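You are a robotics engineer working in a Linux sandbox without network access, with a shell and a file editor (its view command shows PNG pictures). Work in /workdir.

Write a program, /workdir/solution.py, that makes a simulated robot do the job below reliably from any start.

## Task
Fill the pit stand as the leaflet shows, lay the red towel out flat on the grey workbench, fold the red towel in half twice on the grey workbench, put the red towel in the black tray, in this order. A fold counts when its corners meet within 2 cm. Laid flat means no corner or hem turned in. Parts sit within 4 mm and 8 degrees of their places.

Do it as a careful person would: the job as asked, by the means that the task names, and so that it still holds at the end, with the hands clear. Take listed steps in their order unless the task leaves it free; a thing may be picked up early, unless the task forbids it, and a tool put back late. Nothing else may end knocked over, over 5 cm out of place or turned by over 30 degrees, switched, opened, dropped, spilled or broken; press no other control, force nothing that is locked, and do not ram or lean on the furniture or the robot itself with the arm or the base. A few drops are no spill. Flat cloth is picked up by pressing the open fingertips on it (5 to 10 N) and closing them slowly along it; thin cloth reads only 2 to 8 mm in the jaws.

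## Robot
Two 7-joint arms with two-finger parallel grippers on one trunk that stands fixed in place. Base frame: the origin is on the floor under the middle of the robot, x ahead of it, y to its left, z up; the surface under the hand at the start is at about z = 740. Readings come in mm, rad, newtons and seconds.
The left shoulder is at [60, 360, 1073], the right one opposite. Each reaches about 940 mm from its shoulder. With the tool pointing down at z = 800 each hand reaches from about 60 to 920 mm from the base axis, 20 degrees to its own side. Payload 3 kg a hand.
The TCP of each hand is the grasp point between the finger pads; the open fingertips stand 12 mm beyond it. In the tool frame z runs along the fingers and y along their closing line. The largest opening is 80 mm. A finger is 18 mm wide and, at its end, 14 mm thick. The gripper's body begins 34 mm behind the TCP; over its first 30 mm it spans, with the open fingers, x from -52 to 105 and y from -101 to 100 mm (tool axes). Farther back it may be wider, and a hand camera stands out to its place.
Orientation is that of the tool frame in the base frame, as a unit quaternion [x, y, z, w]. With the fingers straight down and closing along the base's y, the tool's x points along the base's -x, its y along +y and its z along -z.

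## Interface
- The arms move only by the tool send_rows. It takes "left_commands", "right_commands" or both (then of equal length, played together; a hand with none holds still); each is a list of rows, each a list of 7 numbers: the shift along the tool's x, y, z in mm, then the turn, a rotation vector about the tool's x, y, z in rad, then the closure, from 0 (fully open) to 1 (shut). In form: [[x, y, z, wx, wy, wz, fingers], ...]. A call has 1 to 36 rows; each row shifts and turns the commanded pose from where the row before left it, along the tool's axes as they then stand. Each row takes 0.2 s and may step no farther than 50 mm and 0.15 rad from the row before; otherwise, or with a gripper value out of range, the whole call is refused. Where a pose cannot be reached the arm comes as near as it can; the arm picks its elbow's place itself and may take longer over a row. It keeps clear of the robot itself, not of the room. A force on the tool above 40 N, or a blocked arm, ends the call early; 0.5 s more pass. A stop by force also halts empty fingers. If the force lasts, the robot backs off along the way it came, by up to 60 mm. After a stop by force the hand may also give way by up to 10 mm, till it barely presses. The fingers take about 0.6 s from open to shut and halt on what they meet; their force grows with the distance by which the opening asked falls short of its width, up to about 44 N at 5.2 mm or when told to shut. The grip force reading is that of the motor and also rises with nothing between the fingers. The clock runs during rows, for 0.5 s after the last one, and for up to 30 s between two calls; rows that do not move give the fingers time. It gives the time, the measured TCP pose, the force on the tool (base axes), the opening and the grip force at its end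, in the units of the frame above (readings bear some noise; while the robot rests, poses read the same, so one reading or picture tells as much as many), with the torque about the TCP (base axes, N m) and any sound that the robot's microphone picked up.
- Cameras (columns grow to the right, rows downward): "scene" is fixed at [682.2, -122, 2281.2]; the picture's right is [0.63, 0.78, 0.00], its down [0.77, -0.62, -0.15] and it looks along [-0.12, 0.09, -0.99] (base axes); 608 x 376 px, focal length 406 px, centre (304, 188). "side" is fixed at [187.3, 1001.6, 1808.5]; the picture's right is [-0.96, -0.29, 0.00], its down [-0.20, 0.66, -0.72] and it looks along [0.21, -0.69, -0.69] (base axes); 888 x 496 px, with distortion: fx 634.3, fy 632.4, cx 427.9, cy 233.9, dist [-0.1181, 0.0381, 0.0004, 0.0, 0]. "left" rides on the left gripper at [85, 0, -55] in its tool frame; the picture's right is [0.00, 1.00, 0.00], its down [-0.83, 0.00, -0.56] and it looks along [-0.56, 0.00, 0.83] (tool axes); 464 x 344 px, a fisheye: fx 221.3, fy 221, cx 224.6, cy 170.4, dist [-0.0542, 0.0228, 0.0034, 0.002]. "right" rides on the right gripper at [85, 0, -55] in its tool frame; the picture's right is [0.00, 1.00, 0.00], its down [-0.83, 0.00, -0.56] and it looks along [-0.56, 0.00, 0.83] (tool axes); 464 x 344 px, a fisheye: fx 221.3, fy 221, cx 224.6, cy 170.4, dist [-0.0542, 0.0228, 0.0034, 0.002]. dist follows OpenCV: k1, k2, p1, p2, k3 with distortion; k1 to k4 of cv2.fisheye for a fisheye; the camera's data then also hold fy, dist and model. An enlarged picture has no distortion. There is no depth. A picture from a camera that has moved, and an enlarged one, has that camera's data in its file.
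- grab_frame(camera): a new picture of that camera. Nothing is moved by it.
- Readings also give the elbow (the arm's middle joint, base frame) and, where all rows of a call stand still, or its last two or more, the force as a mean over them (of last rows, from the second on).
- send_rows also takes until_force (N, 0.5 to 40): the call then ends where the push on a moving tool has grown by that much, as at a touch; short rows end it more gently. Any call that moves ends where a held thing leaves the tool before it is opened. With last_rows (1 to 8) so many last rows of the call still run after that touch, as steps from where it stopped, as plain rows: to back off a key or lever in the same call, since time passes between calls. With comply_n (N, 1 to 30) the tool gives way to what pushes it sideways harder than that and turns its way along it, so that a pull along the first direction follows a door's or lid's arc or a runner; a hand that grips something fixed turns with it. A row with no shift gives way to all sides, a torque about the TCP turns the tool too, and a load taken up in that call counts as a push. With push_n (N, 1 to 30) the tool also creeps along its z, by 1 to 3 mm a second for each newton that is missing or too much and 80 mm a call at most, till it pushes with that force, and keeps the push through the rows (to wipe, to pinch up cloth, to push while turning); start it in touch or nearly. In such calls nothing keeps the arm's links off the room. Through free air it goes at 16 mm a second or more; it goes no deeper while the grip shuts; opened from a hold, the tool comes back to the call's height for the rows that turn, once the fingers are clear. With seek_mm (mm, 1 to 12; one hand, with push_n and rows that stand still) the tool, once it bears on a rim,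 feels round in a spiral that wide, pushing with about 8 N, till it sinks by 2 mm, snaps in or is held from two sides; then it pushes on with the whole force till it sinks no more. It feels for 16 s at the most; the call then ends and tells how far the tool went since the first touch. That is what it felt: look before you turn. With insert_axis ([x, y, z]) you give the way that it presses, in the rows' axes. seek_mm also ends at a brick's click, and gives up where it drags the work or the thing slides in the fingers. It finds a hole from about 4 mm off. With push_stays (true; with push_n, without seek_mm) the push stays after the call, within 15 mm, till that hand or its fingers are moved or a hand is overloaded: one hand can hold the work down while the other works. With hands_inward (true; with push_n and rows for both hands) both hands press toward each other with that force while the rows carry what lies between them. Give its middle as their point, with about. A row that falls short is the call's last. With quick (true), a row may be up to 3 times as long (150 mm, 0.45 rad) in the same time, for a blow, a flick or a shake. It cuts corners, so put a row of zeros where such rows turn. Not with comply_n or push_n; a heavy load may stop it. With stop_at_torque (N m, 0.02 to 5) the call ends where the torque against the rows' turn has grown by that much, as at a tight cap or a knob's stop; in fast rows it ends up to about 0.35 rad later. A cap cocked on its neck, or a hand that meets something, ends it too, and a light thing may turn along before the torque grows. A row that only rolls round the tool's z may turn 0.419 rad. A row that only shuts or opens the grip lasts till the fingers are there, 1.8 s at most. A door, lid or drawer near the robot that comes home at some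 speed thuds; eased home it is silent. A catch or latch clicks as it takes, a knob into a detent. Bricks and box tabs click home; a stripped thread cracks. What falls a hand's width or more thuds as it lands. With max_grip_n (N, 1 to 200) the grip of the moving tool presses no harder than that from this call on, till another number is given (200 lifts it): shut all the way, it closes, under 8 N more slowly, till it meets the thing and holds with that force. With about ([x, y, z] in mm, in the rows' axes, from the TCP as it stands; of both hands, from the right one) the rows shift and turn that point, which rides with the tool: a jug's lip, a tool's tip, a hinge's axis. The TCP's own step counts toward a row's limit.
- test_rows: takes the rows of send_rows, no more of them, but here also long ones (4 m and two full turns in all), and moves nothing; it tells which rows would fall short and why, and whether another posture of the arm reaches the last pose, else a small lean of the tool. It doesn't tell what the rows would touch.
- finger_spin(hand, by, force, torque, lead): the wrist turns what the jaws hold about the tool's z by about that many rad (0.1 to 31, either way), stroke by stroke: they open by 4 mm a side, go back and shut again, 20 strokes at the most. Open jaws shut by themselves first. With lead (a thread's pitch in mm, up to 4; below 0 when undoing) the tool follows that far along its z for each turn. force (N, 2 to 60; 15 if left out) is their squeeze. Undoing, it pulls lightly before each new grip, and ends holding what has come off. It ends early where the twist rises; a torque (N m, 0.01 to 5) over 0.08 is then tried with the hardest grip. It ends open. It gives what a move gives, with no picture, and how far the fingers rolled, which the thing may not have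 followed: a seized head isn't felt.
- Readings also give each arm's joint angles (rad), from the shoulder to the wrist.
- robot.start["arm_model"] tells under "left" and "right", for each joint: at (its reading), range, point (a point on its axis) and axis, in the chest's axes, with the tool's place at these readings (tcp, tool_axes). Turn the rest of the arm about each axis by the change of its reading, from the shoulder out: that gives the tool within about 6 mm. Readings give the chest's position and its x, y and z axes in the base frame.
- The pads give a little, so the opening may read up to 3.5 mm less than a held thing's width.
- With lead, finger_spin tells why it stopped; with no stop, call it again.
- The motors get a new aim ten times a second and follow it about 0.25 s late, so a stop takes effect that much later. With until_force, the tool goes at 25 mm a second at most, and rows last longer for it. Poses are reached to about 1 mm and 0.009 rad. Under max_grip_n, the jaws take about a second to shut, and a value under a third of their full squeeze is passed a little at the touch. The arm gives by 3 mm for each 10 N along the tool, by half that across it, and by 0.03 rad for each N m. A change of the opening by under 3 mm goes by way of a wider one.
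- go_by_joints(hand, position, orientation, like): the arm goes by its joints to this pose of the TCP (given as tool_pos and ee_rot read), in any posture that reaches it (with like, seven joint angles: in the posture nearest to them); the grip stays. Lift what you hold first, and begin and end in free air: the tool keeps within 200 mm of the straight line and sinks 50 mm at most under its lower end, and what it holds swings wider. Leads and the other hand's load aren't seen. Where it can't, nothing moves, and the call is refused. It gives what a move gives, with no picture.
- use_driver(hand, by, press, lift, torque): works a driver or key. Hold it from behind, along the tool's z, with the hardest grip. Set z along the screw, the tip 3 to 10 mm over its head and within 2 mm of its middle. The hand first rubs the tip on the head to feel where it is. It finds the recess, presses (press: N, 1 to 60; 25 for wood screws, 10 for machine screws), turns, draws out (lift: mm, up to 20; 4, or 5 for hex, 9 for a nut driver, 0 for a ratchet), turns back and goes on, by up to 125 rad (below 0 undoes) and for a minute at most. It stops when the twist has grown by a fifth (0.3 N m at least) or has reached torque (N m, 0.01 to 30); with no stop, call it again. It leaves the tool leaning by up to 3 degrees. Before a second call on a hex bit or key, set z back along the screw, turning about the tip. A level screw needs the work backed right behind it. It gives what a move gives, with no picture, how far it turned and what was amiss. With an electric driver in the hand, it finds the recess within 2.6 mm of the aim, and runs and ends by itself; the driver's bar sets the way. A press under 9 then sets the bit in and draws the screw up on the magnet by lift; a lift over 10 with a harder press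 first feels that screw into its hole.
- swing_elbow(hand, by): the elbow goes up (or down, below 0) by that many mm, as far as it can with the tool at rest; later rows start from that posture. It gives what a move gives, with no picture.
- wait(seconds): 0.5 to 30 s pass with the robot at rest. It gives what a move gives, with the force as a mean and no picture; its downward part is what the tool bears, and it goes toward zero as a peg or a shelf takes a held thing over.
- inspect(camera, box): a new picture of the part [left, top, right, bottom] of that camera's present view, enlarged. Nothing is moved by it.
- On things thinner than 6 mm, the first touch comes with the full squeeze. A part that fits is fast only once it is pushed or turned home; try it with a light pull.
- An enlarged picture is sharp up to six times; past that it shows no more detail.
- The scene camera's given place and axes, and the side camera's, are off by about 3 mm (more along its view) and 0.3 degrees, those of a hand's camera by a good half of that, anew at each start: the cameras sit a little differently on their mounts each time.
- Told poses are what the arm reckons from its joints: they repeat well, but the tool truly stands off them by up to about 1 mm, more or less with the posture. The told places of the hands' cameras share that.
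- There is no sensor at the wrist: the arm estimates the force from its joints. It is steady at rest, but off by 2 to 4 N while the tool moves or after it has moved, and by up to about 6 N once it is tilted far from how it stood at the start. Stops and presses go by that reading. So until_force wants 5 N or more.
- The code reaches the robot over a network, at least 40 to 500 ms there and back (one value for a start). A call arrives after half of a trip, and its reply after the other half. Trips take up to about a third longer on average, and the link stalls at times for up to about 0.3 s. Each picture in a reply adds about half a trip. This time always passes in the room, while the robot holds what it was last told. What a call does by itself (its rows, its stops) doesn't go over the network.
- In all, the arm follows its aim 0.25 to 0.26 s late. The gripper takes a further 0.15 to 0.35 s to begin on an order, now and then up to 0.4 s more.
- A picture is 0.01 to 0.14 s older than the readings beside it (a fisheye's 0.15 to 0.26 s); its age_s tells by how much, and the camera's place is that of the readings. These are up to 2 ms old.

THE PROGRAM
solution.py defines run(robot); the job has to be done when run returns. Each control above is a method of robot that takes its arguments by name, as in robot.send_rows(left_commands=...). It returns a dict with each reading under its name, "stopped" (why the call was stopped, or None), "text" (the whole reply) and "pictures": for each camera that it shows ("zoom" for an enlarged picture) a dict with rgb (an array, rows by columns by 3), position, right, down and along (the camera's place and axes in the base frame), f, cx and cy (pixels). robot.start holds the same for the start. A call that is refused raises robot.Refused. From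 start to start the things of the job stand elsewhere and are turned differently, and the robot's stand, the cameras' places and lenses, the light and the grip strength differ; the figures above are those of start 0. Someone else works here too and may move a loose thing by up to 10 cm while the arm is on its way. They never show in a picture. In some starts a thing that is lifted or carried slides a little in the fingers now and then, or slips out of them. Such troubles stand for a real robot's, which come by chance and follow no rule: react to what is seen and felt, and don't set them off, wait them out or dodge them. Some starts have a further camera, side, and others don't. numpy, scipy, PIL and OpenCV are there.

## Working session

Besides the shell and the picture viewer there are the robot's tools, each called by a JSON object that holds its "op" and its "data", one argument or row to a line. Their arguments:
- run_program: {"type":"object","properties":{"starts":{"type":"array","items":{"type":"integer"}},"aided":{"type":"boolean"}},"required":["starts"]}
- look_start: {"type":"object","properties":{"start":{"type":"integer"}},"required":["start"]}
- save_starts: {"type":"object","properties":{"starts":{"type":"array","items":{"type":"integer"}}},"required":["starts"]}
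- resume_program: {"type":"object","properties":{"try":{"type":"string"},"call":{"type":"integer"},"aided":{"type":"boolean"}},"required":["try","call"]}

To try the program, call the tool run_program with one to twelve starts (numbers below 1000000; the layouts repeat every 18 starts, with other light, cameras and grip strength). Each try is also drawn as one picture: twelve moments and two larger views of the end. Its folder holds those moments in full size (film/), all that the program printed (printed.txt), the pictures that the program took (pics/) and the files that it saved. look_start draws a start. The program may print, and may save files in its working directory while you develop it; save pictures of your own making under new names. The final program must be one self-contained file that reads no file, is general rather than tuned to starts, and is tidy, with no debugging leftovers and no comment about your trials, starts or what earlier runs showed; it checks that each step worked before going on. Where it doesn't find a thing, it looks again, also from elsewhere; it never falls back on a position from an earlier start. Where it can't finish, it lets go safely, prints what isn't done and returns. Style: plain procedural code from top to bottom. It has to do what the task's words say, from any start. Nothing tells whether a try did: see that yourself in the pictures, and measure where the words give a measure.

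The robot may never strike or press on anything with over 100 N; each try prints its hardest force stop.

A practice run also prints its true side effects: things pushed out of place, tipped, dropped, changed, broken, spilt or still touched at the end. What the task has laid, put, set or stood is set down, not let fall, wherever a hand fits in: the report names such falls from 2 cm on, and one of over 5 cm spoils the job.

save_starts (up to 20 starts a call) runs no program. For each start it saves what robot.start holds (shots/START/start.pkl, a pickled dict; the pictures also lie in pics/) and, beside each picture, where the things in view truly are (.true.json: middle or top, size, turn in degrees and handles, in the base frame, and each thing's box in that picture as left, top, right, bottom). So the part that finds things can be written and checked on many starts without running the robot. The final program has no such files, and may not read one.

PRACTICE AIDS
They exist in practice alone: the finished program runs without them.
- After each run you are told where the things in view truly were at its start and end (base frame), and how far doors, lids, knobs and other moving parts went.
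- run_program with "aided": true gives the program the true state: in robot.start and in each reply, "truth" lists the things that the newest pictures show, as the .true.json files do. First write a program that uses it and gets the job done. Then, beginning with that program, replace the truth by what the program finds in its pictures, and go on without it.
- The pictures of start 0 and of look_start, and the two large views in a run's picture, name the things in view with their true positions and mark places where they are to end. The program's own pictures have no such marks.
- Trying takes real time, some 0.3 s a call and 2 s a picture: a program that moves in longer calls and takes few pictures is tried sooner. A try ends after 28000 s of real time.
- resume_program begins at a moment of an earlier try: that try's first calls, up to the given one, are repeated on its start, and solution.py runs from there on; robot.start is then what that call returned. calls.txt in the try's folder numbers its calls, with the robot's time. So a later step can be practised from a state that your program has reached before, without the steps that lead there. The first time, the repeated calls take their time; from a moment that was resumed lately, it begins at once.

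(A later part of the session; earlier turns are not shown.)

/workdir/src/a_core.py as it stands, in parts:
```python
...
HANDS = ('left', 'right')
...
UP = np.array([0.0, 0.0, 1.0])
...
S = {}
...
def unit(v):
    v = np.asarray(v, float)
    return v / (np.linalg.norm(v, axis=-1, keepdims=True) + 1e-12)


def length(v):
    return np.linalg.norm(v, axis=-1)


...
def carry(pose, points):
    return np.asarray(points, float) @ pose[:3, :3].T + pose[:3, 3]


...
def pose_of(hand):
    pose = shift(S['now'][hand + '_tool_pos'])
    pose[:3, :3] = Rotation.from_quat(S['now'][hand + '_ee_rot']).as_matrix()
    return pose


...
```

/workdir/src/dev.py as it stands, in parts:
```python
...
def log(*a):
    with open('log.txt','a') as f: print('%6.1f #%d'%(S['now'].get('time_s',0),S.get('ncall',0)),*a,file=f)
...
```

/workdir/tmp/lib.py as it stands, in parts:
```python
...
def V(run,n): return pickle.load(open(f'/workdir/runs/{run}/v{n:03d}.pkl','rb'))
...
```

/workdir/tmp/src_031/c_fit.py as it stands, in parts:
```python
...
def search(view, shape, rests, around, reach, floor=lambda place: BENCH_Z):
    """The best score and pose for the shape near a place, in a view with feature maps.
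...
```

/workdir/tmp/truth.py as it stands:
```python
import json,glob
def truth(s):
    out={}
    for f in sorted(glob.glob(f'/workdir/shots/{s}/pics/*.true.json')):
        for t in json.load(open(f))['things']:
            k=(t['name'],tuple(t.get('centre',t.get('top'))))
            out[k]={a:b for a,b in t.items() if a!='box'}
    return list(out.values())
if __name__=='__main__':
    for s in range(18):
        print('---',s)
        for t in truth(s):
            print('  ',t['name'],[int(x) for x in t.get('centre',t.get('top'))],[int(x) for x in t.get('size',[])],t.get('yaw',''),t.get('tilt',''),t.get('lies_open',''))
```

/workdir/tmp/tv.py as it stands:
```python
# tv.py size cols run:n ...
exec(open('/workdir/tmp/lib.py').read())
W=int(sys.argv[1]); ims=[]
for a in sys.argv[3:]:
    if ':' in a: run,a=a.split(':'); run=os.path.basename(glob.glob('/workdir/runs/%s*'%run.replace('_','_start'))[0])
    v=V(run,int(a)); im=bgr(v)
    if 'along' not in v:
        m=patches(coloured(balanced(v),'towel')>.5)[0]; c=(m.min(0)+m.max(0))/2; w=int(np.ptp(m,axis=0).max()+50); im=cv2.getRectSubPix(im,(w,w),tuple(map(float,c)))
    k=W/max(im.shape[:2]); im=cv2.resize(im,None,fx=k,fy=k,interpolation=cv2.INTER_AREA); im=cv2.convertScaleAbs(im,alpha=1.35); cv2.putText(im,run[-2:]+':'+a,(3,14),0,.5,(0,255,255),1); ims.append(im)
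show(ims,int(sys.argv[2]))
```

```bash
cd /workdir; cat src/f_cloth.py src/g_towel.py
```

```text
# ---------------------------------------------------------------- seeing the towel

TOWEL_SIZE = np.array([294.0, 312.0])
LAYER = 5.5
CLOTH_Z = BENCH_Z + 5.0


def square_about(middle, reach, z):
    """The points, a mm apart, of a level square: by rows along x, by columns along y."""
    return at_height(middle, z) + np.moveaxis(np.mgrid[-reach:reach + 1, -reach:reach + 1, :1][..., 0], 0, -1)


def footprint(view, middle, reach, layers):
    """How surely the towel, so many layers thick, covers each point of a square."""
    red = coloured(cv2.GaussianBlur(balanced(view), (0, 0), 0.8), 'towel')
    return np.min([sample(red, project(view, square_about(middle, reach, BENCH_Z + z))) for z in (2, LAYER * layers)], 0)


def towel_rim(view, layers):
    """The outline of the largest red patch, anticlockwise with a point each mm; None unless all of it is seen."""
    middle, reach = place_of(S['poses']['bench']) - (0, 170, 0), 470
    mask = ndimage.binary_opening(footprint(view, middle, reach, layers) > 0.5)
    contours, _ = cv2.findContours(mask.astype(np.uint8), cv2.RETR_EXTERNAL, cv2.CHAIN_APPROX_NONE)
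    if max(map(cv2.contourArea, contours), default=0) < 6000:
        return None
    rim = square_about(middle, reach, CLOTH_Z)[tuple(max(contours, key=cv2.contourArea)[:, 0].T[::-1])]
    pixels = project(view, rim)
    if not in_picture(view, pixels).all() or not sample(ndimage.minimum_filter(view['rgb'].max(2), 9), pixels).all():
        return None
    rim = ndimage.gaussian_filter1d(rim, 1.0, axis=0, mode='wrap')
    run = np.cumsum(length(rim - np.roll(rim, 1, 0)))
    return np.column_stack([np.interp(np.arange(run[-1]), run, c, period=run[-1]) for c in rim.T])


def bend(rim, near, far):
    """By how much the outline turns left at each point, between its stretches so far before and behind it."""
    before, behind = np.roll(rim, near, 0) - np.roll(rim, far, 0), np.roll(rim, -far, 0) - np.roll(rim, -near, 0)
    return np.degrees(np.arctan2(np.cross(before, behind)[:, 2], (before * behind).sum(1)))


def corners_of(view, rim):
    """The outline's corners: place, directions of the two hems, and the doubt that it is a true corner lying flat."""
    turning, image = bend(rim, 0, 12), cv2.GaussianBlur(balanced(view), (0, 0), 1.5)
    corners = []
    for i in np.flatnonzero((turning == ndimage.maximum_filter1d(turning, 31, mode='wrap')) & (turning > 35)):
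        around = np.roll(rim, -i, 0)
        hems = unit([around[28] - around[4], around[-28] - around[-4]])
        patch = sample(image, project(view, rim[i] + np.array(list(itertools.product(range(5, 32, 4), repeat=2))) @ hems))
        doubt = (abs(bend(rim, 3, 14)[i] - 90) / 20 + abs(bend(rim, 14, 36)[i] - 90) / 25
                 + max(70 - bend(rim, 0, 6)[i], 0) / 12 + 20 * (patch[:, 1] / (patch[:, 0] + 0.01)).std())
        doubt = min([doubt] + [before for place, before in S['corners laid'] if length(place - rim[i]) < 45])
        corners.append({'place': rim[i], 'hems': hems, 'doubt': doubt})
    return corners


def towel_in(view, layers):
    """The towel as the view shows it, with its outline, its corners and the rectangle round it; or None."""
    rim = towel_rim(view, layers)
    if rim is None:
        return None
    centre, size, angle = cv2.minAreaRect(rim[:, :2].astype(np.float32))
    quarters = round(angle / 90)
    return {'view': view, 'layers': layers, 'rim': rim, 'corners': corners_of(view, rim), 'size': np.roll(size, quarters),
            'pose': shift(at_height(centre, CLOTH_Z)) @ turn(UP, angle - 90 * quarters)}


def look_down_on(pose, size):
    """The right hand's view from above of a rectangle on the bench."""
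    over = at_height(place_of(pose), BENCH_Z + 230)
    go_to_one_of('right', [{'poses': [pointing_down(over - 50 * way(camera), camera, -25)], 'cost': 0}
                           for camera in range(0, 360, 30)])
    return look('right', rectangle(pose, size + 50))


def clear_views():
    """Views of the towel's and the tray's part of the bench, one after the other, with the arms out of the way."""
    for hand in HANDS:
        rise(hand)
    park('left')
    if S['in tray']:
        yield look_down_on(S['poses']['tray'], TRAY_SIZE)
    park('right', off_the_bench=True)
    middle = place_of(S['poses']['bench'])[:2].astype(int)
    yield from charts(area=(middle - (450, 640), middle + (380, 300)))


def see_towel(layers):
    for view in clear_views():
        towel = towel_in(view, layers)
        if towel:
            return towel
    raise Trouble('the towel is not seen')


def rectangle(pose, size):
    """The corners of a rectangle: near left, near right, far right, far left."""
    return carry(pose, np.array([(-1, 1, 0), (-1, -1, 0), (1, -1, 0), (1, 1, 0)]) * (*size, 0) / 2)


def quadrangle(towel):
    """The outline's points that lie farthest toward each corner of its rectangle."""
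    outward = rectangle(towel['pose'], (1, 1)) - place_of(towel['pose'])
    return towel['rim'][np.argmax(towel['rim'] @ outward.T, 0)]


def shortfall(towel):
    """How far the outline stays, at most, inside its rectangle."""
    return (towel['size'] / 2 - np.abs(carry(inverse(towel['pose']), towel['rim'])[:, :2])).min(1).max()


def lies_flat(towel):
    return towel['size'].sum() > TOWEL_SIZE.sum() + 4 - S['spreads'] / 2 and shortfall(towel) < 12


def lies_folded(towel, size):
    """Tells whether the towel is a neat rectangle of this size."""
    log('size', towel['size'] - size, 'short %.0f' % shortfall(towel))
    return np.abs(towel['size'] - size).max() < 30 + 20 * S['in tray'] and shortfall(towel) < 25 + 15 * S['in tray']


def corner_shift(hand, towel, corner, expected):
    """How far off its place in the towel's view the hand's camera sees a corner of the towel."""
    view = look(hand, carry(shift(corner + expected), ring(min(pose_of(hand)[2, 3] - BENCH_Z + 15, 75), 0)))
    known = footprint(towel['view'], corner, 26, towel['layers'])
    misfit = cv2.matchTemplate(footprint(view, corner + expected, 54, towel['layers']), known, cv2.TM_SQDIFF) / known.size
    offset = np.array([*np.unravel_index(misfit.argmin(), misfit.shape), 28]) - 28
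    log('corner', hand, offset, 'misfit %.3f' % misfit.min())
    if misfit.min() > 0.1 + 0.03 * S['troubles'] or length(offset) > 26:
        raise Trouble('the towel is no longer where it was')
    return expected + offset


# ---------------------------------------------------------------- handling the towel

INSET = 16.0
PINCH_HOVER = 110.0
GENTLE_GRIP = 15.0
HANG = 250.0
# By the layers that are pinched at a hem (0: only the topmost, away from the hem): the opening, the hand's slant,
# and the height from which the fingertips feel their way down.
PINCH_OPENING = {0: 28.0, 1: 44.0, 2: 44.0, 4: 60.0}
SLANT = {0: 0.0, 1: 4.5, 2: 9.0, 4: 13.5}
FEEL_FROM = {0: 22.0, 1: 10.0, 2: 10.0, 4: 16.0}
# By the layers that are folded over: how far short of their goal the fingers stop, since they have gathered some cloth,
# and how far to the side, since the upper layers shift back in the next fold and on the way into the tray.
GATHERED = {1: 26.0, 2: 22.0}
FOLD_OFFSET = {1: 11.0, 2: -9.0}
# How far the towel slides on the bench when a hem is gathered.
DRAWN = 12.0


def strokes(path, outward, onward, layers, every=1, slants=0.0, **notes):
    """The ways for a hand to pinch so many layers at a hem and take its fingertips along a path.

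    One finger comes down beside the hem, on its outward side; the hand slants so that this finger reaches the bench.
    A slant is a level vector: where the hand's top goes, and by how many degrees. In the end the hand leaves onward
    and upward. The planner gets only every so many poses of the path.
    """
    options, outward, slants = [], np.broadcast_to(outward, np.shape(path)), np.zeros(np.shape(path)) + slants
    slants[0] = SLANT[layers] * outward[0]
    for side, lean in itertools.product((-90, 90), (0, -8, 8, -16, 16, -24, 22)):
        course = [shift(place) @ turn(np.cross(UP, slant), length(slant))
                  @ pointing_down(np.zeros(3), heading(out) + side, lean) @ shift(0, 0, -12)
                  for place, out, slant in zip(path, outward, slants)]
        poses = [raised(course[0], PINCH_HOVER), *course[::every], shift(22 * onward + 80 * UP) @ course[-1]]
        options.append(dict(notes, opening=PINCH_OPENING[layers], course=np.array(course), onward=onward, lean=(side, lean),
                            poses=poses, cost=(abs(lean) + length(slants[-1])) / 8))
    return options


def plan_strokes(options, ignore=()):
    """The best way for each of the hands to make one of its strokes; None if there is none."""
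    opening = next(iter(options.values()))[0]['opening']
    if len(options) == 2:
        best = best_pair(options, opening, ignore)
        return best and {hand: best[hand] for hand in HANDS}
    (hand, choices), = options.items()
    ways = ways_to_do(hand, choices, opening, ignore, S['parked'][OTHER[hand]])
    return {hand: ways[0]} if ways else None


def plan_for_either_hand(options):
    plans = [(plan[hand]['cost'], plan) for hand in HANDS for plan in [plan_strokes({hand: options})] if plan]
    return min(plans, key=lambda entry: entry[0], default=(0, None))[1]


def go_by_corner(hand, stroke, towel):
    """Shifts the stroke to where the hand sees the corner that it is to pinch."""
    stroke['shifted'] = corner_shift(hand, towel, stroke['corner'], np.zeros(3))
    stroke['course'] = shift(stroke['shifted']) @ stroke['course']


def go_by_goal(hand, stroke, towel):
    """Shifts a fold's stroke to where the hand sees its goal.

    Where two layers have drawn the goal closer than usual, the fingers also hold that much more cloth.
    """
    expected = stroke['shifted'] - DRAWN * stroke['onward']
    offset = corner_shift(hand, towel, stroke['goal'], expected) - expected
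    offset += (towel['layers'] - 1) * np.clip(offset @ stroke['onward'], -8, 8) * stroke['onward']
    stroke['course'] = shift(offset) @ stroke['course']


def pinch(plan, towel, above):
    """Pinches the towel where the planned strokes begin; the fingertips feel their way down from so far above."""
    if 'right' not in plan:
        park('right')
    for hand in reversed(plan):
        travel(hand, plan[hand]['joints'][0])
    move({hand: [stroke['opening']] for hand, stroke in plan.items()})
    for hand, stroke in plan.items():
        go_by_corner(hand, stroke, towel)
    tools = {hand: stroke['course'][0] @ shift(0, 0, -above) for hand, stroke in plan.items()}
    move({hand: [raised(tool, 20), tool] for hand, tool in tools.items()}, pace=20.0)
    for hand, stroke in plan.items():
        corner_shift(hand, towel, stroke['corner'], stroke['shifted'])
    S['strokes'] = {hand: stroke['course'][:1] for hand, stroke in plan.items()}
    for force in (7.0, 9.0, 10.0):
        move({hand: int(3 + 0.4 * above) * [plan[hand]['opening']] + 6 * [0.0] for hand in tools},
             push_n=force, max_grip_n=GENTLE_GRIP)
        log('pinched', [(h, plan[h]['lean'], pose_of(h)[2, 3], width_of(h)) for h in tools])
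        tools = {hand: tool for hand, tool in tools.items() if width_of(hand) < 1.0}
        if not tools:
            return
        move({hand: [plan[hand]['opening'], pose_of(hand) @ shift(0, 0, -6), plan[hand]['opening']] for hand in tools})
    raise Trouble('the fingers do not catch the towel')


def follow(plan, *stretch, pace=25.0):
    """Takes the pinched towel along a stretch of the planned strokes; tells whether it is still in the fingers."""
    S['strokes'] = {hand: stroke['course'] for hand, stroke in plan.items()}
    move({hand: stroke['course'][slice(*stretch)] for hand, stroke in plan.items()}, pace=pace)
    return min(map(width_of, plan)) > 1.0


def release(plan, sense=1):
    """Opens the fingers gently, tips the gathered hem over and rises."""
    move({hand: [width_of(hand) + wider for wider in (6, 13, 20)] for hand in plan})
    S['strokes'] = {}
    move({hand: [shift(sense * on * stroke['onward'] + up * UP) @ pose_of(hand) for on, up in ((0, 6), (22, 12), (22, 80))]
          for hand, stroke in plan.items()}, pace=15.0)


def set_towel_down():
    """Takes what the fingers hold of the towel to the end of their strokes, and lets go of it there."""
    if S['strokes']:
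        passed = max(length(place_of(course - pose_of(hand))).argmin() for hand, course in S['strokes'].items())
        move({hand: course[passed:] for hand, course in S['strokes'].items()}, pace=20.0, may_stop=True)
        move({hand: [20.0, 32.0] for hand in S['strokes']}, may_stop=True)
        S['strokes'] = {}
    for hand in HANDS:
        rise(hand)


# ---------------------------------------------------------------- folding

def arc(begin, end):
    """The way of a hem that is folded over. It comes down at a low angle, so that the cloth stays taut."""
    angle = np.linspace(0, np.pi, 13)[:, None]
    left = (1 + np.cos(angle)) / 2
    return end - left * (end - begin) + np.minimum(0.38 * np.sin(angle), 0.55 * left) * length(end - begin) * UP


def plan_fold(corners, layers):
    """The strokes that fold one layer from right to left, or two layers away from the robot; None if there are none."""
    corners = np.roll(corners, layers - 2, 0)
    offset = FOLD_OFFSET[layers] * unit(corners[1] - corners[0])
    options = {}
    for hand, (corner, goal, beside, across) in (('left', corners[[0, 3, 1, 2]]), ('right', corners[[1, 2, 0, 3]])):
        onward = unit(goal - corner)
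        path = arc(corner + INSET * (onward + unit(beside - corner)),
                   goal + offset - GATHERED[layers] * onward + INSET * unit(across - goal) + (2 * LAYER * layers - 1) * UP)
        options[hand] = strokes(path, -onward, onward, layers, 6, corner=corner, goal=goal)
    return plan_strokes(options)


def fold(towel):
    """Folds the towel in half; on the way the hands look where the corners have to go."""
    plan = plan_fold(quadrangle(towel), towel['layers'])
    if not plan:
        S['sheet'] = None
        return lay_flat(towel)
    pinch(plan, towel, FEEL_FROM[towel['layers']])
    peek('pinched')
    if not follow(plan, 1, 5):
        follow(plan, 3, None, -1)
        return release(plan, -1)
    follow(plan, 5, 9)
    S['folds'] += 1
    S['corners laid'] = [(stroke['goal'], 0.0) for stroke in plan.values()]
    for hand, stroke in plan.items():
        go_by_goal(hand, stroke, towel)
    peek('mid')
    follow(plan, 9, None, pace=15.0)
    peek('end')
    return release(plan)


# ---------------------------------------------------------------- making room

def sheet_edge(sheet):
    corners = rectangle(sheet, TOWEL_SIZE)
    return np.linspace(corners, np.roll(corners, 1, 0), 12).reshape(-1, 3)


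def tray_aside(edges, clearance):
    """How far to the right the tray has to go to clear each of the edges; infinite if the bench ends before."""
    tray = S['poses']['tray']
    most = carry(inverse(S['poses']['bench']), solid_of('tray', tray))[:, 1].min() + BENCH_SIZE[1] / 2 - 10
    asides = np.arange(0, max(most, 1), 10)
    local = (edges + asides[:, None, None, None] * (0, 1, 0) - place_of(tray)) @ tray[:3, :3]
    enough = length(np.maximum(np.abs(local[..., :2]) - TRAY_SIZE / 2, 0)).min(-1) > clearance
    return np.where(enough.any(0), asides[enough.argmax(0)], np.inf)


def can_fold_on(sheet, aside, size):
    """Tells whether both folds can be made on a towel of this size."""
    tray = S['poses']['tray']
    note('tray', 'tray', shift(0, -aside, 0) @ tray)
    able = (plan_fold(rectangle(sheet @ shift(6, size[1] / 2 - 74, 0), (size[0], 148)), 2)
            and plan_fold(rectangle(sheet @ shift(6, 0, 0), size), 1))
    note('tray', 'tray', tray)
    return bool(able)


def choose_sheet():
    """Where the towel is to be laid flat."""
    middle = place_of(S['poses']['bench'])
    sheets = np.array([shift(at_height(middle + (x, y, 0), CLOTH_Z)) @ turn(UP, angle)
                       for x in range(-250, -120, 10) for y in range(-280, -60, 10) for angle in range(-16, 17, 8)])
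    edges = np.array([sheet_edge(sheet) for sheet in sheets])
    aside = tray_aside(edges, 40)
    balls = np.vstack([carry(pointing_down((x, 146, 14), 90, 8), HAND_BALLS[:, :3]) for x in (-135, 122)])
    balls = np.array([carry(sheet, balls) for sheet in sheets])
    hand_room = np.min([(distance_to(name, balls) - np.tile(HAND_BALLS[:, 3], 2)).min(1)
                        for name in S['obstacles'] if name != 'tray'], 0)
    room = free_room(edges, ['tray']).min(1)
    room_ahead = free_room(edges + (HANG - 150) * sheets[:, None, :3, 0], ['tray']).min(1)
    cost = (length((place_of(sheets) - (530, -90, CLOTH_Z)) / 70) ** 2 + [abs(heading(sheet[:3, 0]) + 5) / 8 for sheet in sheets]
            + 3 * gap_cost(room - 6) + np.maximum(30 - hand_room, 0) / 4 + 8 * (hand_room < 0) + np.maximum(-room_ahead, 0) / 5
            + 2 * (aside > 0) + aside / 60 + 50 * (room < 6))
    likely = []
    while len(likely) < 20 and np.isfinite(cost.min()):
        likely.append(cost.argmin())
        cost += 5 * (length(edges - edges[likely[-1]]).max(1) < 20)
    for spare, best in itertools.product(((30, 12), (14, 8), (2, 2)), likely):
        if can_fold_on(sheets[best], aside[best], TOWEL_SIZE + spare):
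            log('sheet', spare, likely.index(best), place_of(sheets[best]) - middle, round(heading(sheets[best][:3, 0])), 'aside', aside[best], 'room %.0f hand %.0f' % (room[best], hand_room[best]))
            return sheets[best]
    raise Trouble('there is no room to lay the towel flat')


def find_tray(views):
    """Finds the tray anew in the first of the views that shows it; tells how far it is from where it was thought to be."""
    before = S['poses']['tray']
    for view in views:
        pose, share = refine(view, SHAPES['tray'], before, ON_THE_LEVEL, 5.0)
        log('tray share', view['camera'], share, place_of(pose - before))
        if share < 0.55:
            pose = find_large(view, 'tray') if 'along' not in view else None
        if pose is not None:
            note('tray', 'tray', pose)
            return place_of(pose - before)
    raise Trouble('the tray is not seen')


def depth_in_tray(places):
    """How far inside the tray's rim the places are."""
    return (TRAY_SIZE / 2 - np.abs(carry(inverse(S['poses']['tray']), places)[..., :2])).min(-1)


def look_at_tray(hand):
    return find_tray(itertools.chain([look(hand, solid_of('tray', S['poses']['tray']))], clear_views()))


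def slide_tray(by, towel):
    """Takes the tray by its rim, clear of the towel, and slides it; keeps how far it has been slid in all."""
    tray, options = S['poses']['tray'], []
    for quarter, half in enumerate(np.tile(TRAY_SIZE / 2, 2)):
        side = tray @ turn(UP, 90 * quarter)
        begin = carry(side, (half + 3.5, 0, 18))
        dislike = 3 * abs(side[:3, 1] @ unit(by)) + max(35 - length((towel['rim'] - begin)[:, :2]).min(), 0) / 2
        options += [dict(o, cost=o['cost'] + dislike, outward=side[:3, 0])
                    for o in strokes([begin, begin + by], side[:3, 0], np.zeros(3), 0)]
    plan = plan_strokes({'right': options}, ['tray'])
    if not plan:
        raise Trouble('the tray cannot be slid')
    travel('right', plan['right']['joints'][0])
    move({'right': [26.0]})
    offset = look_at_tray('right')
    if length(offset) > 12 or length(joints_of('right') - plan['right']['joints'][0]) > 0.3:
        return
    begin, end = shift(offset) @ plan['right']['course']
    move({'right': [raised(begin, 20)]}, pace=20.0)
    if lower_to_touch('right', begin, 8.0) and pose_of('right')[2, 3] > begin[2, 3] + 6:
        raise Trouble('the hand met something at the rim of the tray')
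    inward = shift(-5 * plan['right']['outward'])
    for steps in ([8.0, 0.0, 0.0, 0.0], [inward @ end], [18.0], [inward @ raised(end, 80)]):
        move({'right': steps}, pace=15.0, may_stop=True, max_grip_n=200.0)
    note('tray', 'tray', shift(by) @ S['poses']['tray'])
    S['tray slid'] = S['tray slid'] + by
    S['tray slid'] = S['tray slid'] + look_at_tray('right')
    log('tray slid', S['tray slid'])


# ---------------------------------------------------------------- laying the towel flat

def corner_pinch(corner, toward, layers):
    """Where to pinch a corner, and the way out across the hem that runs most nearly in that direction."""
    hem, other = sorted(corner['hems'], key=lambda hem: -hem @ toward)
    inward = unit(other - (other @ hem) * hem)
    return corner['place'] + INSET * (1 if layers else 2) * (inward + hem * (1 + max(other @ hem, 0))), -inward


def drag(towel, corner, layers, path, above):
    """Takes a corner along a path, which is reckoned from where it lies; False if no hand can."""
    options = []
    for toward in corner['hems']:
        begin, outward = corner_pinch(corner, toward, layers)
        options += strokes(begin + [np.zeros(3), *path], outward, outward, layers, corner=corner['place'])
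    plan = plan_for_either_hand(options)
    if plan:
        log('drag', list(plan), path[-1])
        pinch(plan, towel, above)
        follow(plan, 1, None)
        release(plan)
        S['corners laid'] = [(corner['place'] + path[-1], corner['doubt'] - 1)]
    return bool(plan)


def drag_closer(towel, corner, layers):
    """Pulls the towel by a corner toward the near left of its place, into the left hand's reach."""
    by = carry(S['sheet'], (-40, 110, 0)) - corner['place']
    by = unit(by) * min(length(by), np.clip(length((corner['place'] - shoulder('left'))[:2]) - 750, 80, 260))
    return length(by) > 50 and drag(towel, corner, layers, [45 * UP, 0.8 * by + 40 * UP, by + 3 * UP], FEEL_FROM[layers])


def lift_off_tray(towel):
    """Lifts a towel that has come unfolded on the tray, and trails it onto its place."""
    for corner in sorted(towel['corners'], key=lambda corner: corner['doubt'] - abs(depth_in_tray(corner['place'])) / 20):
        by = carry(S['sheet'], (-40, 110, 0)) - corner['place']
        if drag(towel, corner, 0, [300 * UP, 0.3 * by + 300 * UP, by + 10 * UP], 50.0):
            return
    raise Trouble('no hand can take the towel off the tray')


def plan_spread(sheet, corners, layers):
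    """The strokes that lift the towel by two corners, let it hang and draw it down onto the bench; or None.

    They go farther than the towel is long: the drag pulls out pleats, and a hem that has turned under.
    """
    across = corners['left']['place'] - corners['right']['place']
    options, span, ahead = {}, length(across) - 2 * INSET, sheet[:3, 0]
    for hand in HANDS:
        begin, outward = corner_pinch(corners[hand], -SIDE[hand] * across, layers)
        slack, taut = SIDE[hand] * min(span - 20, 230) / 2, SIDE[hand] * (TOWEL_SIZE[1] / 2 - INSET - 1.5)
        path = carry(sheet, [(HANG, slack, 330), (HANG, taut, 330), (HANG - 4, taut, 295), (HANG - 70, taut, 245),
                             (65, taut, 140), (-40, taut, 45), (-114, taut, 3)])
        outward = 2 * [outward] + 7 * [np.sign(outward @ np.cross(across, UP)) * ahead]
        options[hand] = [option for last in (0, 14) for option in strokes(
            [begin, begin + 170 * UP, *path], outward, -ahead, layers, 2,
            np.outer((0, 0, -22, -22, -22, -18, -10, 0, last), ahead), corner=corners[hand]['place'])]
    return plan_strokes(options)


def spread(towel, corners, layers):
    """Spreads the towel by two corners; False if the hands can't."""
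    plan = plan_spread(S['sheet'], corners, layers)
    if not plan:
        return False
    log('spread', layers)
    pinch(plan, towel, FEEL_FROM[layers])
    S['spreads'] += 1
    follow(plan, 1, 3, pace=30.0)
    if move({hand: [plan[hand]['course'][3]] for hand in HANDS}, pace=5.0, may_stop=True, until_force=7.0):
        for hand, stroke in plan.items():
            short = place_of(pose_of(hand) - stroke['course'][3])
            stroke['course'] = shift(short + 2 * unit(short)) @ stroke['course']
    follow(plan, 4, None)
    log('pinched widths', width_of('left'), width_of('right'))
    release(plan)
    S['corners laid'] = [(place_of(stroke['course'][-1]) + 25 * stroke['onward'], corners[hand]['doubt'] + 0.5)
                         for hand, stroke in plan.items()]
    return True


def lay_flat(towel):
    """One step toward a flat towel: makes room, pulls it within reach, or spreads it by two corners."""
    if S['sheet'] is None:
        S['sheet'] = choose_sheet()
    S['folds'], S['in tray'] = None, False
    if depth_in_tray(towel['rim']).max() > 20:
        return lift_off_tray(towel)
    if tray_aside(sheet_edge(S['sheet'])[None], 32)[0]:
        aside = tray_aside(sheet_edge(S['sheet'])[None], 40)[0]
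        if np.isinf(aside):
            S['sheet'] = None
            raise Trouble('the tray is in the way')
        return slide_tray(np.array([0, -aside, 0.0]), towel)

    def doubt(pair):
        across = pair[0]['place'] - pair[1]['place']
        return (pair[0]['doubt'] + pair[1]['doubt'] + max(length(across) - 335, 150 - length(across), 0) / 10
                + abs(wrap(heading(across) - 90)) / 90 + S['spreads'] * S['chance'].random())

    stacked = shortfall(towel) < 40 and towel['size'].prod() < 0.7 * TOWEL_SIZE.prod()
    layers = 0 if S['spreads'] and stacked else 1
    pairs = sorted(((doubt(pair), *pair) for pair in itertools.permutations(towel['corners'], 2)
                    if pair[0]['place'][1] > pair[1]['place'][1] - 100), key=lambda entry: entry[0])
    log('pairs', [(round(d, 1), l['place'][:2].astype(int), r['place'][:2].astype(int)) for d, l, r in pairs[:3]])
    while pairs:
        likely = [entry for entry in pairs if entry[0] < pairs[0][0] + 1.5]
        pairs = pairs[len(likely):]
        if (any(spread(towel, {'left': left, 'right': right}, layers) for _, left, right in likely)
                or any(drag_closer(towel, corner, layers) for corner in likely[0][1:])):
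            return None
    raise Trouble('no hand can get at a corner of the towel')


# ---------------------------------------------------------------- putting the towel away

def put_in_tray(towel):
    """Draws the folded towel by its closed corner over a corner of the tray.

    Its open corners trail on the bench and over the rim, which keeps them together.
    """
    tray = max((raised_to(S['poses']['tray'], BENCH_Z) @ turn(UP, 45 + 90 * quarter) for quarter in range(4)),
               key=lambda pose: pose[:3, 0] @ way(-135))
    onward = tray[:3, 0]
    apex = towel['rim'][np.argmax(towel['rim'] @ onward)]
    outward = unit(apex - towel['rim'].mean(0))
    begin = apex - 22 * outward + 6 * UP
    stations = [(x, 0, z) for x, z in ((-175, 55), (-110, 62), (0, 50)) if x > carry(inverse(tray), begin)[0] + 20]
    path = [begin, begin + 28 * UP, *carry(tray, stations + [(60, 0, 38), (72, 0, 24)])]
    plan = plan_for_either_hand([option for slant in (0, 15) for option in strokes(
        path, 2 * [outward] + (len(path) - 2) * [onward], onward, 4, slants=-slant * onward, corner=apex)])
    hand = plan and next(iter(plan))
    cramped = not plan or (plan[hand]['cost'] > 6 and S['tray slid'][0] < 30 and not S['in tray'])
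    if cramped:
        return slide_tray(np.array([45.0, 0, 0]), towel) if S['tray slid'][0] < 60 else lay_flat(towel)
    pinch(plan, towel, FEEL_FROM[4])
    peek('held', hand)
    S['in tray'] = True
    follow(plan, 1, 3, pace=12.0)
    with contextlib.suppress(Trouble):
        close_view = look(hand, solid_of('tray', S['poses']['tray'])); tw('at rim')
        moved = find_tray(itertools.chain([close_view], itertools.islice(charts(), len(S['fixed']))))
        if length(moved) > 10:
            plan[hand]['course'] = shift(moved) @ plan[hand]['course']
    follow(plan, 3, None, pace=12.0)
    return release(plan)


def tend_towel():
    """Looks how far the towel has got and takes the next step; tells whether all is done."""
    towel = see_towel(2 ** (S['folds'] or 0))
    tw('seen'); log('size', towel['size'], 'short %.0f' % shortfall(towel))
    with contextlib.suppress(Trouble):
        find_tray([towel['view']])
    if (S['folds'] or lies_flat(towel)) and not S['in tray']:
        look_down_on(towel['pose'], towel['size']); tw('top')
    if lies_flat(towel):
        S.update({'folds': 0, 'spreads': 1, 'flat size': towel['size']})
        fold(dict(towel, layers=1))
    elif S['folds'] and lies_folded(towel, S['flat size'] / (1, 2)):
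        S['folds'] = 1
        fold(dict(towel, layers=2))
    elif S['folds'] != 2 or not lies_folded(towel, S['flat size'] / 2):
        lay_flat(towel)
    elif depth_in_tray(towel['rim']).min() < -8:
        put_in_tray(towel)
    elif length(S['tray slid']) > 20:
        slide_tray(-S['tray slid'], towel)
    else:
        return True
    return False


def begin_with_towel():
    forget('towel')
    S.update({'folds': None, 'spreads': 0, 'sheet': None, 'corners laid': [], 'strokes': {},
              'tray slid': np.zeros(3), 'in tray': False})
```

```bash
cd /workdir; python3 tmp/t5.py 031 | cut -c1-200; python3 tmp/t9.py 031 | cut -c1-200; python3 tmp/t10.py 031 | cut -c1-200
```

```text
73 136 l L 312 z0 748 inset 17,20 drag 15 arcdrag 6 g 32 short 10 w 5.2 inhand -1 17 2 pred 23 err 21 -7 7
73 136 r L 317 z0 747 inset 18,16 drag 27 arcdrag -50 g 45 short 60 w 11.2 inhand 0 13 13 pred -16 err 19 3 5
73 147 l L 294 z0 749 inset 28,2 drag 14 arcdrag -15 g 42 short 21 w 8.3 inhand -16 -1 -4 pred 21 err 22 3 17
73 147 r L 294 z0 749 inset 22,-125 drag 14 arcdrag -15 g 35 short 14 w 13.5 inhand -23 -119 -4 pred 21 err 22 -3 17
74 120 l L 310 z0 746 inset 18,18 drag 15 arcdrag -9 g 33 short 17 w 5.5 inhand -2 16 1 pred 17 err 15 -6 9
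74 120 r L 318 z0 747 inset 20,15 drag 17 arcdrag -9 g 37 short 23 w 5.5 inhand -2 16 2 pred 14 err 11 8 11
74 131 l L 295 z0 747 inset 22,5 drag 12 arcdrag -22 g 34 short 28 w 12.6 inhand -4 2 -3 pred 7 err -3 1 21
74 131 r L 295 z0 747 inset 20,-124 drag 12 arcdrag -22 g 32 short 19 w 12.9 inhand -13 -112 -3 pred 13 err -3 -1 21
75 124 l L 311 z0 743 inset 16,18 drag 14 arcdrag -6 g 31 short 21 w 5.2 inhand -2 16 2 pred 9 err 10 -18 5
75 124 r L 318 z0 747 inset 20,15 drag 25 arcdrag -28 g 45 short 40 w 4.6 inhand -3 12 5 pred 6 err -8 9 13
75 135 l L 303 z0 753 inset 18,17 drag 11 arcdrag -13 g 29 short 19 w 8.7 inhand -0 12 17 pred 10 err 3 7 12
75 135 r L 303 z0 753 inset 23,-121 drag 11 arcdrag -13 g 34 short 21 w 13.6 inhand 2 -121 17 pred 12 err 3 -7 12
81 122 l L 311 z0 745 inset 19,18 drag 14 arcdrag -4 g 33 short 13 w 5.1 inhand -2 16 1 pred 20 err 15 -20 5
81 122 r L 319 z0 747 inset 19,13 drag 18 arcdrag -14 g 37 short 30 w 4.5 inhand 0 -2 26 pred 8 err 2 6 5
81 133 l L 290 z0 757 inset 15,17 drag 11 arcdrag -13 g 26 short 22 w 5.7 inhand -0 11 18 pred 5 err 6 3 18
81 133 r L 290 z0 757 inset 16,-121 drag 11 arcdrag -13 g 27 short 31 w 12.6 inhand 9 -124 19 pred -4 err 6 -3 18
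82 109 l L 312 z0 747 inset 15,17 drag 14 arcdrag -1 g 29 short 20 w 4.5 inhand -1 14 -0 pred 10 err 13 -14 6
82 109 r L 317 z0 746 inset 19,17 drag 24 arcdrag -25 g 43 short 38 w 4.2 inhand -4 14 3 pred 5 err -4 11 12
82 120 l L 304 z0 750 inset 21,24 drag 12 arcdrag -16 g 34 short 22 w 6.3 inhand -3 16 -1 pred 12 err -12 10 18
82 120 r L 304 z0 750 inset 18,-123 drag 12 arcdrag -16 g 31 short 24 w 8.8 inhand -1 -121 -3 pred 7 err -12 -10 18
82 181 l L 309 z0 748 inset 15,16 drag 13 arcdrag -2 g 28 short 18 w 4.9 inhand -1 17 3 pred 10 err 14 -11 6
82 181 r L 319 z0 743 inset 20,16 drag 20 arcdrag -15 g 39 short 32 w 5.9 inhand -3 16 -0 pred 7 err -2 11 14
82 192 l L 295 z0 750 inset 28,12 drag 15 arcdrag -28 g 43 short 33 w 7.3 inhand -18 5 -5 pred 10 err 4 -4 25
82 192 r L 305 z0 750 inset 18,-125 drag 15 arcdrag -27 g 33 short 41 w 11.5 inhand -19 -121 -5 pred -8 err -6 3 18
84 127 l L 311 z0 747 inset 16,16 drag 15 arcdrag -5 g 31 short 18 w 5.1 inhand -1 14 -0 pred 13 err 14 -10 10
84 127 r L 317 z0 747 inset 17,17 drag 19 arcdrag -4 g 36 short 24 w 6.7 inhand -1 14 9 pred 12 err 9 10 8
84 138 l L 294 z0 749 inset 23,10 drag 10 arcdrag -18 g 33 short 15 w 9.1 inhand -4 7 -5 pred 18 err 13 5 22
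84 138 r L 294 z0 749 inset 19,-122 drag 10 arcdrag -18 g 29 short 19 w 12.2 inhand -0 -116 -5 pred 10 err 13 -5 22
88 116 l L 311 z0 746 inset 17,17 drag 14 arcdrag -0 g 30 short 15 w 5.5 inhand -2 11 -0 pred 16 err 16 -12 9
88 116 r L 318 z0 747 inset 18,16 drag 28 arcdrag -25 g 46 short 42 w 11.3 inhand -1 14 12 pred 4 err 11 8 1
88 127 l L 281 z0 757 inset 17,22 drag 11 arcdrag -20 g 28 short 21 w 6.2 inhand -2 16 14 pred 7 err 4 18 8
88 127 r L 294 z0 748 inset 19,-122 drag 11 arcdrag -20 g 30 short 11 w 6.6 inhand -104 -11 6 pred 19 err -111 109 26
89 118 l L 309 z0 743 inset 17,19 drag 14 arcdrag -1 g 31 short 13 w 5.2 inhand -1 15 1 pred 19 err 15 -20 1
89 118 r L 319 z0 745 inset 20,17 drag 21 arcdrag -28 g 41 short 42 w 5.4 inhand -4 15 -0 pred -1 err -11 16 7
89 155 l L 313 z0 743 inset 16,20 drag 15 arcdrag -6 g 32 short 21 w 5.8 inhand -1 18 3 pred 10 err 10 -12 15
89 155 r L 317 z0 743 inset 19,18 drag 15 arcdrag -7 g 33 short 19 w 5.0 inhand -2 16 2 pred 14 err 12 10 7
89 166 l L 297 z0 745 inset 18,24 drag 13 arcdrag -13 g 32 short 21 w 6.8 inhand -2 19 8 pred 11 err -1 22 16
89 166 r L 297 z0 745 inset 20,-120 drag 13 arcdrag -13 g 33 short 3 w 10.6 inhand -20 -123 9 pred 30 err -1 -22 16
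73 147 pre   6, 18  12, 19 |w  8.3 13.5 gath 42 inh  -3, 19 -14, -1 |tip -21,  4 end   7, 17 -23, 24 -37,  3 |post   7, 18  25, 28  22,  3 D 37 28
74 131 pre   8, 11   7, 15 |w 12.6 12.9 gath 34 inh  -7, 20  -5,  3 |tip -28, -7 end   6, 13 -32, 13 -32, -5 |post   7, 13   9, 18  -3,  1 D 21 19
75 135 pre   9, -8  18, 10 |w  8.7 13.6 gath 29 inh   0, 21  -4, 12 |tip -11,-19 end   9,-10  -8,  1 -10, -7 |post  11, -9  13,  6  14, -2 D 15 15
81 133 pre   6,  2  20, 15 |w  5.7 12.6 gath 26 inh  -2, 32  -2, 11 |tip -22,-10 end   7, -2 -15, 18 -22,  1 |post   8, -1   1, 20   6,  3 D 22 22
82 120 pre  11, -4  15, 12 |w  6.3  8.8 gath 32 inh   1, 36  -3, 16 |tip -13,-17 end   9, -5  -6, 17 -15, -1 |post  11, -6  11, 16  -0,  5 D 21 21
82 192 pre  11, -3  12, 13 |w  7.3 11.5 gath 43 inh  -6, 20 -14,  6 |tip -33, -8 end  10, -3 -33,  8 -50, -3 |post  10, -1  13, 11   4, -4 D 17 
84 138 pre  10,  9  10, 14 |w  9.1 12.2 gath 33 inh  -5, 16  -3,  7 |tip -15, -5 end  10,  8 -17, 10 -19,  2 |post  10,  8  27, 17  13,  5 D 32 29
88 127 pre   8, 11  14, 16 |w  6.2  6.6 gath 40 inh  -5, 20 -13,  2 |tip -21, -9 end   7, 11 -22,  8 -115,-109 |post   7, 12   5, 18 -111,-109 D 172 163
89 166 pre  10, 12  12, 10 |w  6.8 10.6 gath 32 inh  -1, 32  -4, 18 |tip -21, -4 end   7, 11 -19, 32 -23, 15 |post   7, 11   5, 34  -1, 22 D 34 22
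73 159  59 z3   8, 18, 6  26, 27, 6  22,  2,17 D37 |  60 z3   9, 18, 6  26, 26, 8  20,  2,17 D37 |  57 z7   8, 10, 2  22, 17, 3  14, -2,19 D28 w 26.8 13.0 ctr [-6. -7.] max [67. 86.]
74 144  52 z3   9, 12, 5  11, 17,10  -3,  1,21 D21 |  53 z3   8, 13, 5  11, 17,10  -3,  1,21 D20 |  49 z7   5,  7, 6   7,  9,13 -10, -1,22 D19 w 31.8 14.1 ctr [-18. -18.] max [56. 64.]
75 155  42 z3  13,  6, 4  11, -9, 5  14, -2,17 D15 |  41 z3  13,  6, 4  12, -9, 5  15, -2,17 D15 |  37 z7  12, -3, 6  10,-20, 4  13, -5,15 D22 w 25.2 13.6 ctr [-23. -16.] max [54. 63.]
81 152  48 z3   8, -1, 5   2, 20, 6   6,  3,18 D22 |  48 z3   8, -2, 5   1, 19, 6   5,  2,18 D22 |  48 z7   9,-15, 5   2,  3, 7   7, -7,17 D20 w 25.2 13.8 ctr [-11.  -0.] max [66. 79.]
84 149  45 z3  10,  8, 1  27, 17, 6  13,  5,22 D32 |  45 z3  10,  8, 1  27, 16, 7  13,  4,22 D31 |  53 z7  10,  1, 4  27, 10, 5   8,  6,21 D29 w 28.6 14.7 ctr [-19.  -5.] max [66. 76.]
88 138  61 z3  10, 10, 1   9, 16, 8 -134,-79,26 D172 |  60 z3  10, 10, 1   8, 16, 8 -125,-81,22 D165 |  51 z7   7,  3, 5   6,  4,11 -134,-78,28 D163 w 25.4 12.5 ctr [-4. -6.] max [75. 75.]
89 178  63 z3  10, 32, 3   8, 10, 4   3, 22,16 D34 |  64 z3   9, 32, 2   8, 10, 3  -2, 21,15 D33 |  48 z7  11, 19, 5   7,  1, 5  -7, 10,17 D22 w 26.5 10.4 ctr [-8.  6.] max [65. 96.]
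{'name': 'red towel', 'centre': [376.0, -492.0, 756.0], 'corners': [[304.0, -416.0, 757.0], [308.0, -569.0, 755.0], [458.0, -560.0, 765.0], [452.0, -404.0, 752.0]], 'top_z': 775.0, 'own_corners': [[43
```

```bash
cd /workdir; cat tmp/t5.py; for s in 73 74 75 81 82 84 88 89; do grep -E "pinched \[" runs/031_start$s/log.txt | sed 's/np.float64//g; s/[(),]//g; s/pinched//' | awk -v s=$s '{printf "%s", s; for(i=1;i<=NF;i++) if(i!=2) printf " %s",$i; print ""}' | grep left | grep right | tail -n +2 | head -2 | tr '\n' ' ' | tr -d "'[]"; echo; done
```

```text
exec(open('/workdir/tmp/lib.py').read())
import re
def tip(v,h):
    S['now']=v['now']; return carry(pose_of(h),(0,0,12))
def cor(v): return np.array([t for t in v['truth'] if t['name']=='red towel'][0]['own_corners'])
for run in sorted(glob.glob('/workdir/runs/%s*'%sys.argv[1])):
    run=os.path.basename(run); ev=[]
    for l in open(f'/workdir/runs/{run}/log.txt'):
        m=re.search(r'#\d+ view (\d+)',l)
        if m: n=int(m[1])
        m=re.search(r'TOWEL (\w+)',l)
        if m and m[1] not in('early','top'): ev.append((m[1],n))
    for i,(t,n) in enumerate(ev):
        if t=='pinched' and i+2<len(ev):
            a,b,c,d=[V(run,ev[i+k][1]) for k in (-1,0,1,2)]; e=V(run,ev[i+3][1]) if i+3<len(ev) else None
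            for h in HANDS:
                k=length(cor(a)-tip(b,h)).argmin(); g=length(cor(a)-tip(d,h)).argmin(); u=unit((cor(a)[g]-cor(a)[k])*(1,1,0)); w=np.cross(UP,u)*SIDE[h]
                L=(cor(a)[g]-cor(a)[k])@u; F=(cor(b)[g]-tip(b,h))@u; s=(cor(d)[g]-tip(d,h))@u
                print(run[-2:],n,h[0],'L %.0f z0 %.0f inset %.0f,%.0f drag %.0f arcdrag %.0f g %.0f short %.0f w %.1f'%(L,cor(a)[k][2],(tip(b,h)-cor(a)[k])@u,-(tip(b,h)-cor(a)[k])@w,(cor(a)[g]-cor(b)[g])@u,(cor(b)[g]-cor(d)[g])@u,L-F,s,b['now'][h+'_width']),
                  'inhand %.0f %.0f %.0f'%tuple((cor(d)[k]-tip(d,h))@np.array([u,w,UP]).T),'pred %.0f'%(L-F-s),'' if e is None else 'err %.0f %.0f %.0f'%tuple((cor(e)[k]-cor(e)[g])@np.array([u,w,UP]).T))
73 1024.1 left -90 8 755.5 5.2 right -90 0 754.9 11.2 73 1079.7 left -90 8 756.7 8.3 right 90 22 758.0 13.5 
74 786.8 left 90 -8 755.6 5.5 right -90 0 754.2 5.5 74 840.8 left -90 8 756.6 12.6 right 90 22 757.7 12.9 
75 851.7 left -90 8 755.7 5.2 right -90 0 755.3 4.6 75 917.7 left -90 16 758.7 8.7 right 90 22 758.7 13.6 
81 926.3 left -90 8 755.6 5.1 right -90 0 755.0 4.5 81 981.2 left -90 16 759.1 5.7 right 90 22 757.9 12.6 
82 901.7 left 90 -8 755.5 4.5 right -90 0 755.7 4.2 82 976.7 left -90 16 759.0 6.3 right 90 22 758.6 8.8 
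84 759.8 left 90 0 755.6 4.6 right -90 0 754.9 6.6 84 815.5 left 90 -8 755.8 5.1 right -90 0 755.1 6.7 
88 887.0 left 90 -8 755.4 5.5 right -90 0 754.9 11.3 88 952.4 left -90 16 757.9 6.2 right 90 22 758.6 6.6 
89 696.2 left -90 8 755.4 5.2 right -90 -8 756.0 5.4 89 752.4 left -90 0 758.6 8.6 right 90 16 760.3 0.0 
```

```bash
cd /workdir; python3 tmp/tv.py 330 4 031_73:136 139 140 142 031_75:124 127 128 130 031_84:127 130 131 133; cat > tmp/u6.py <<'E'
exec(open('/workdir/tmp/lib.py').read())
import re
def tip(v,h):
    S['now']=v['now']; return carry(pose_of(h),(0,0,12))
def cor(v): return np.array([t for t in v['truth'] if t['name']=='red towel'][0]['own_corners'])
def events(run):
    ev=[]
    for l in open(f'/workdir/runs/{run}/log.txt'):
        m=re.search(r'#\d+ view (\d+)',l)
        if m: n=int(m[1])
        m=re.search(r'TOWEL (\w+)',l)
        if m and m[1] not in('early',): ev.append((m[1],n))
    return ev
def runs(*pats): return [os.path.basename(r) for p in pats for r in sorted(glob.glob('/workdir/runs/%s*'%p))]
E
cat > tmp/u7.py <<'E'
exec(open('/workdir/tmp/u6.py').read())
for run in runs(*sys.argv[1:]):
    ev=[e for e in events(run) if e[0]!='top']
    for i,(t,n) in enumerate(ev):
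        if t=='pinched' and i+3<len(ev) and ev[i+2][0]=='end':
            a,b,c,d,e=[V(run,ev[i+k][1]) for k in (-1,0,1,2,3)]
            if length(cor(a)[:,None]-cor(a)).sum()<4000: continue
            o=run[:3]+run[-2:]
            for h in HANDS:
                k=length(cor(a)-tip(b,h)).argmin(); g=length(cor(a)-tip(d,h)).argmin(); u=unit((cor(a)[g]-cor(a)[k])*(1,1,0)); w=np.cross(u,UP)
                G=[(cor(x)[g]-cor(a)[g])@u for x in (b,c,d,e)]; T=(tip(d,h)-cor(a)[g])@u
                o+=' | k%d w%4.1f goal %3.0f %3.0f %3.0f %3.0f tip %3.0f'%(k,b['now'][h+'_width'],*G,T)+' err %3.0f %3.0f'%tuple((cor(e)[k]-cor(e)[g])@np.array([u,w]).T)
            print(o)
E
cp tmp/a.png tmp/a0.png; python3 tmp/u7.py 029 031
```

```text
02950 | k2 w 5.5 goal -16 -16 -14 -14 tip -48 err  -4   9 | k1 w 4.5 goal -29 -31 -23 -22 tip -63 err  -6   6
02954 | k0 w 5.1 goal -15 -14 -11 -11 tip -45 err  -2   8 | k1 w 5.9 goal -16 -18 -13 -13 tip -52 err -12   2
02955 | k3 w 5.8 goal -18 -18  -9  -9 tip -49 err  -6   8 | k0 w 5.5 goal -17 -17 -11 -11 tip -53 err -11   6
02960 | k2 w 5.2 goal -13 -13  -9  -8 tip -44 err -10   3 | k1 w 4.2 goal -17 -17 -14 -14 tip -52 err  -6   2
02961 | k2 w 5.1 goal -10 -11  -7  -8 tip -42 err  -4  10 | k1 w 4.1 goal -20 -22 -13 -13 tip -55 err  -7   2
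02962 | k0 w 7.3 goal -15 -14  -7  -7 tip -47 err  -7   8 | k1 w 9.7 goal -12 -12 -11 -11 tip -45 err  -6   2
02963 | k2 w 5.5 goal -17 -17 -15 -14 tip -49 err  -7   6 | k1 w 5.5 goal -14 -13  -9  -9 tip -47 err  -4   1
02964 | k2 w 5.0 goal -12 -12  -7  -6 tip -45 err -11  10 | k1 w 4.5 goal -22 -24 -16 -16 tip -57 err  -5   6
02967 | k1 w 6.2 goal -16 -15 -14 -14 tip -48 err  -3  11 | k0 w 7.8 goal -15 -18 -13 -13 tip -50 err  -7  12
03173 | k2 w 5.2 goal -15 -21 -21 -21 tip -30 err  21   7 | k1 w11.2 goal -27 -22  23  27 tip -37 err  19   3
03174 | k2 w 5.5 goal -15 -15  -6  -6 tip -23 err  15   6 | k1 w 5.5 goal -17 -17  -8  -8 tip -31 err  11   8
03175 | k2 w 5.2 goal -14 -16  -8  -7 tip -30 err  10  18 | k1 w 4.6 goal -25 -23   3   3 tip -37 err  -8   9
03181 | k2 w 5.1 goal -14 -14 -10  -9 tip -23 err  15  20 | k1 w 4.5 goal -18 -18  -4  -5 tip -34 err   2   6
03182 | k2 w 4.5 goal -14 -16 -13 -13 tip -33 err  13  14 | k1 w 4.2 goal -24 -23   1   2 tip -38 err  -4  11
03182 | k0 w 4.9 goal -13 -12 -11 -10 tip -29 err  14  11 | k3 w 5.9 goal -20 -22  -4  -5 tip -37 err  -2  11
03184 | k2 w 5.1 goal -15 -15 -10  -9 tip -28 err  14  10 | k1 w 6.7 goal -19 -24 -15 -15 tip -39 err   9  10
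03188 | k2 w 5.5 goal -14 -16 -14 -13 tip -28 err  16  12 | k1 w11.3 goal -28 -30  -3  -3 tip -45 err  11   8
03189 | k2 w 5.2 goal -14 -16 -13 -11 tip -25 err  15  20 | k1 w 5.4 goal -21 -20   7   9 tip -35 err -11  16
03189 | k1 w 5.8 goal -15 -16 -10 -10 tip -31 err  10  12 | k2 w 5.0 goal -15 -15  -8  -8 tip -27 err  12  10
```

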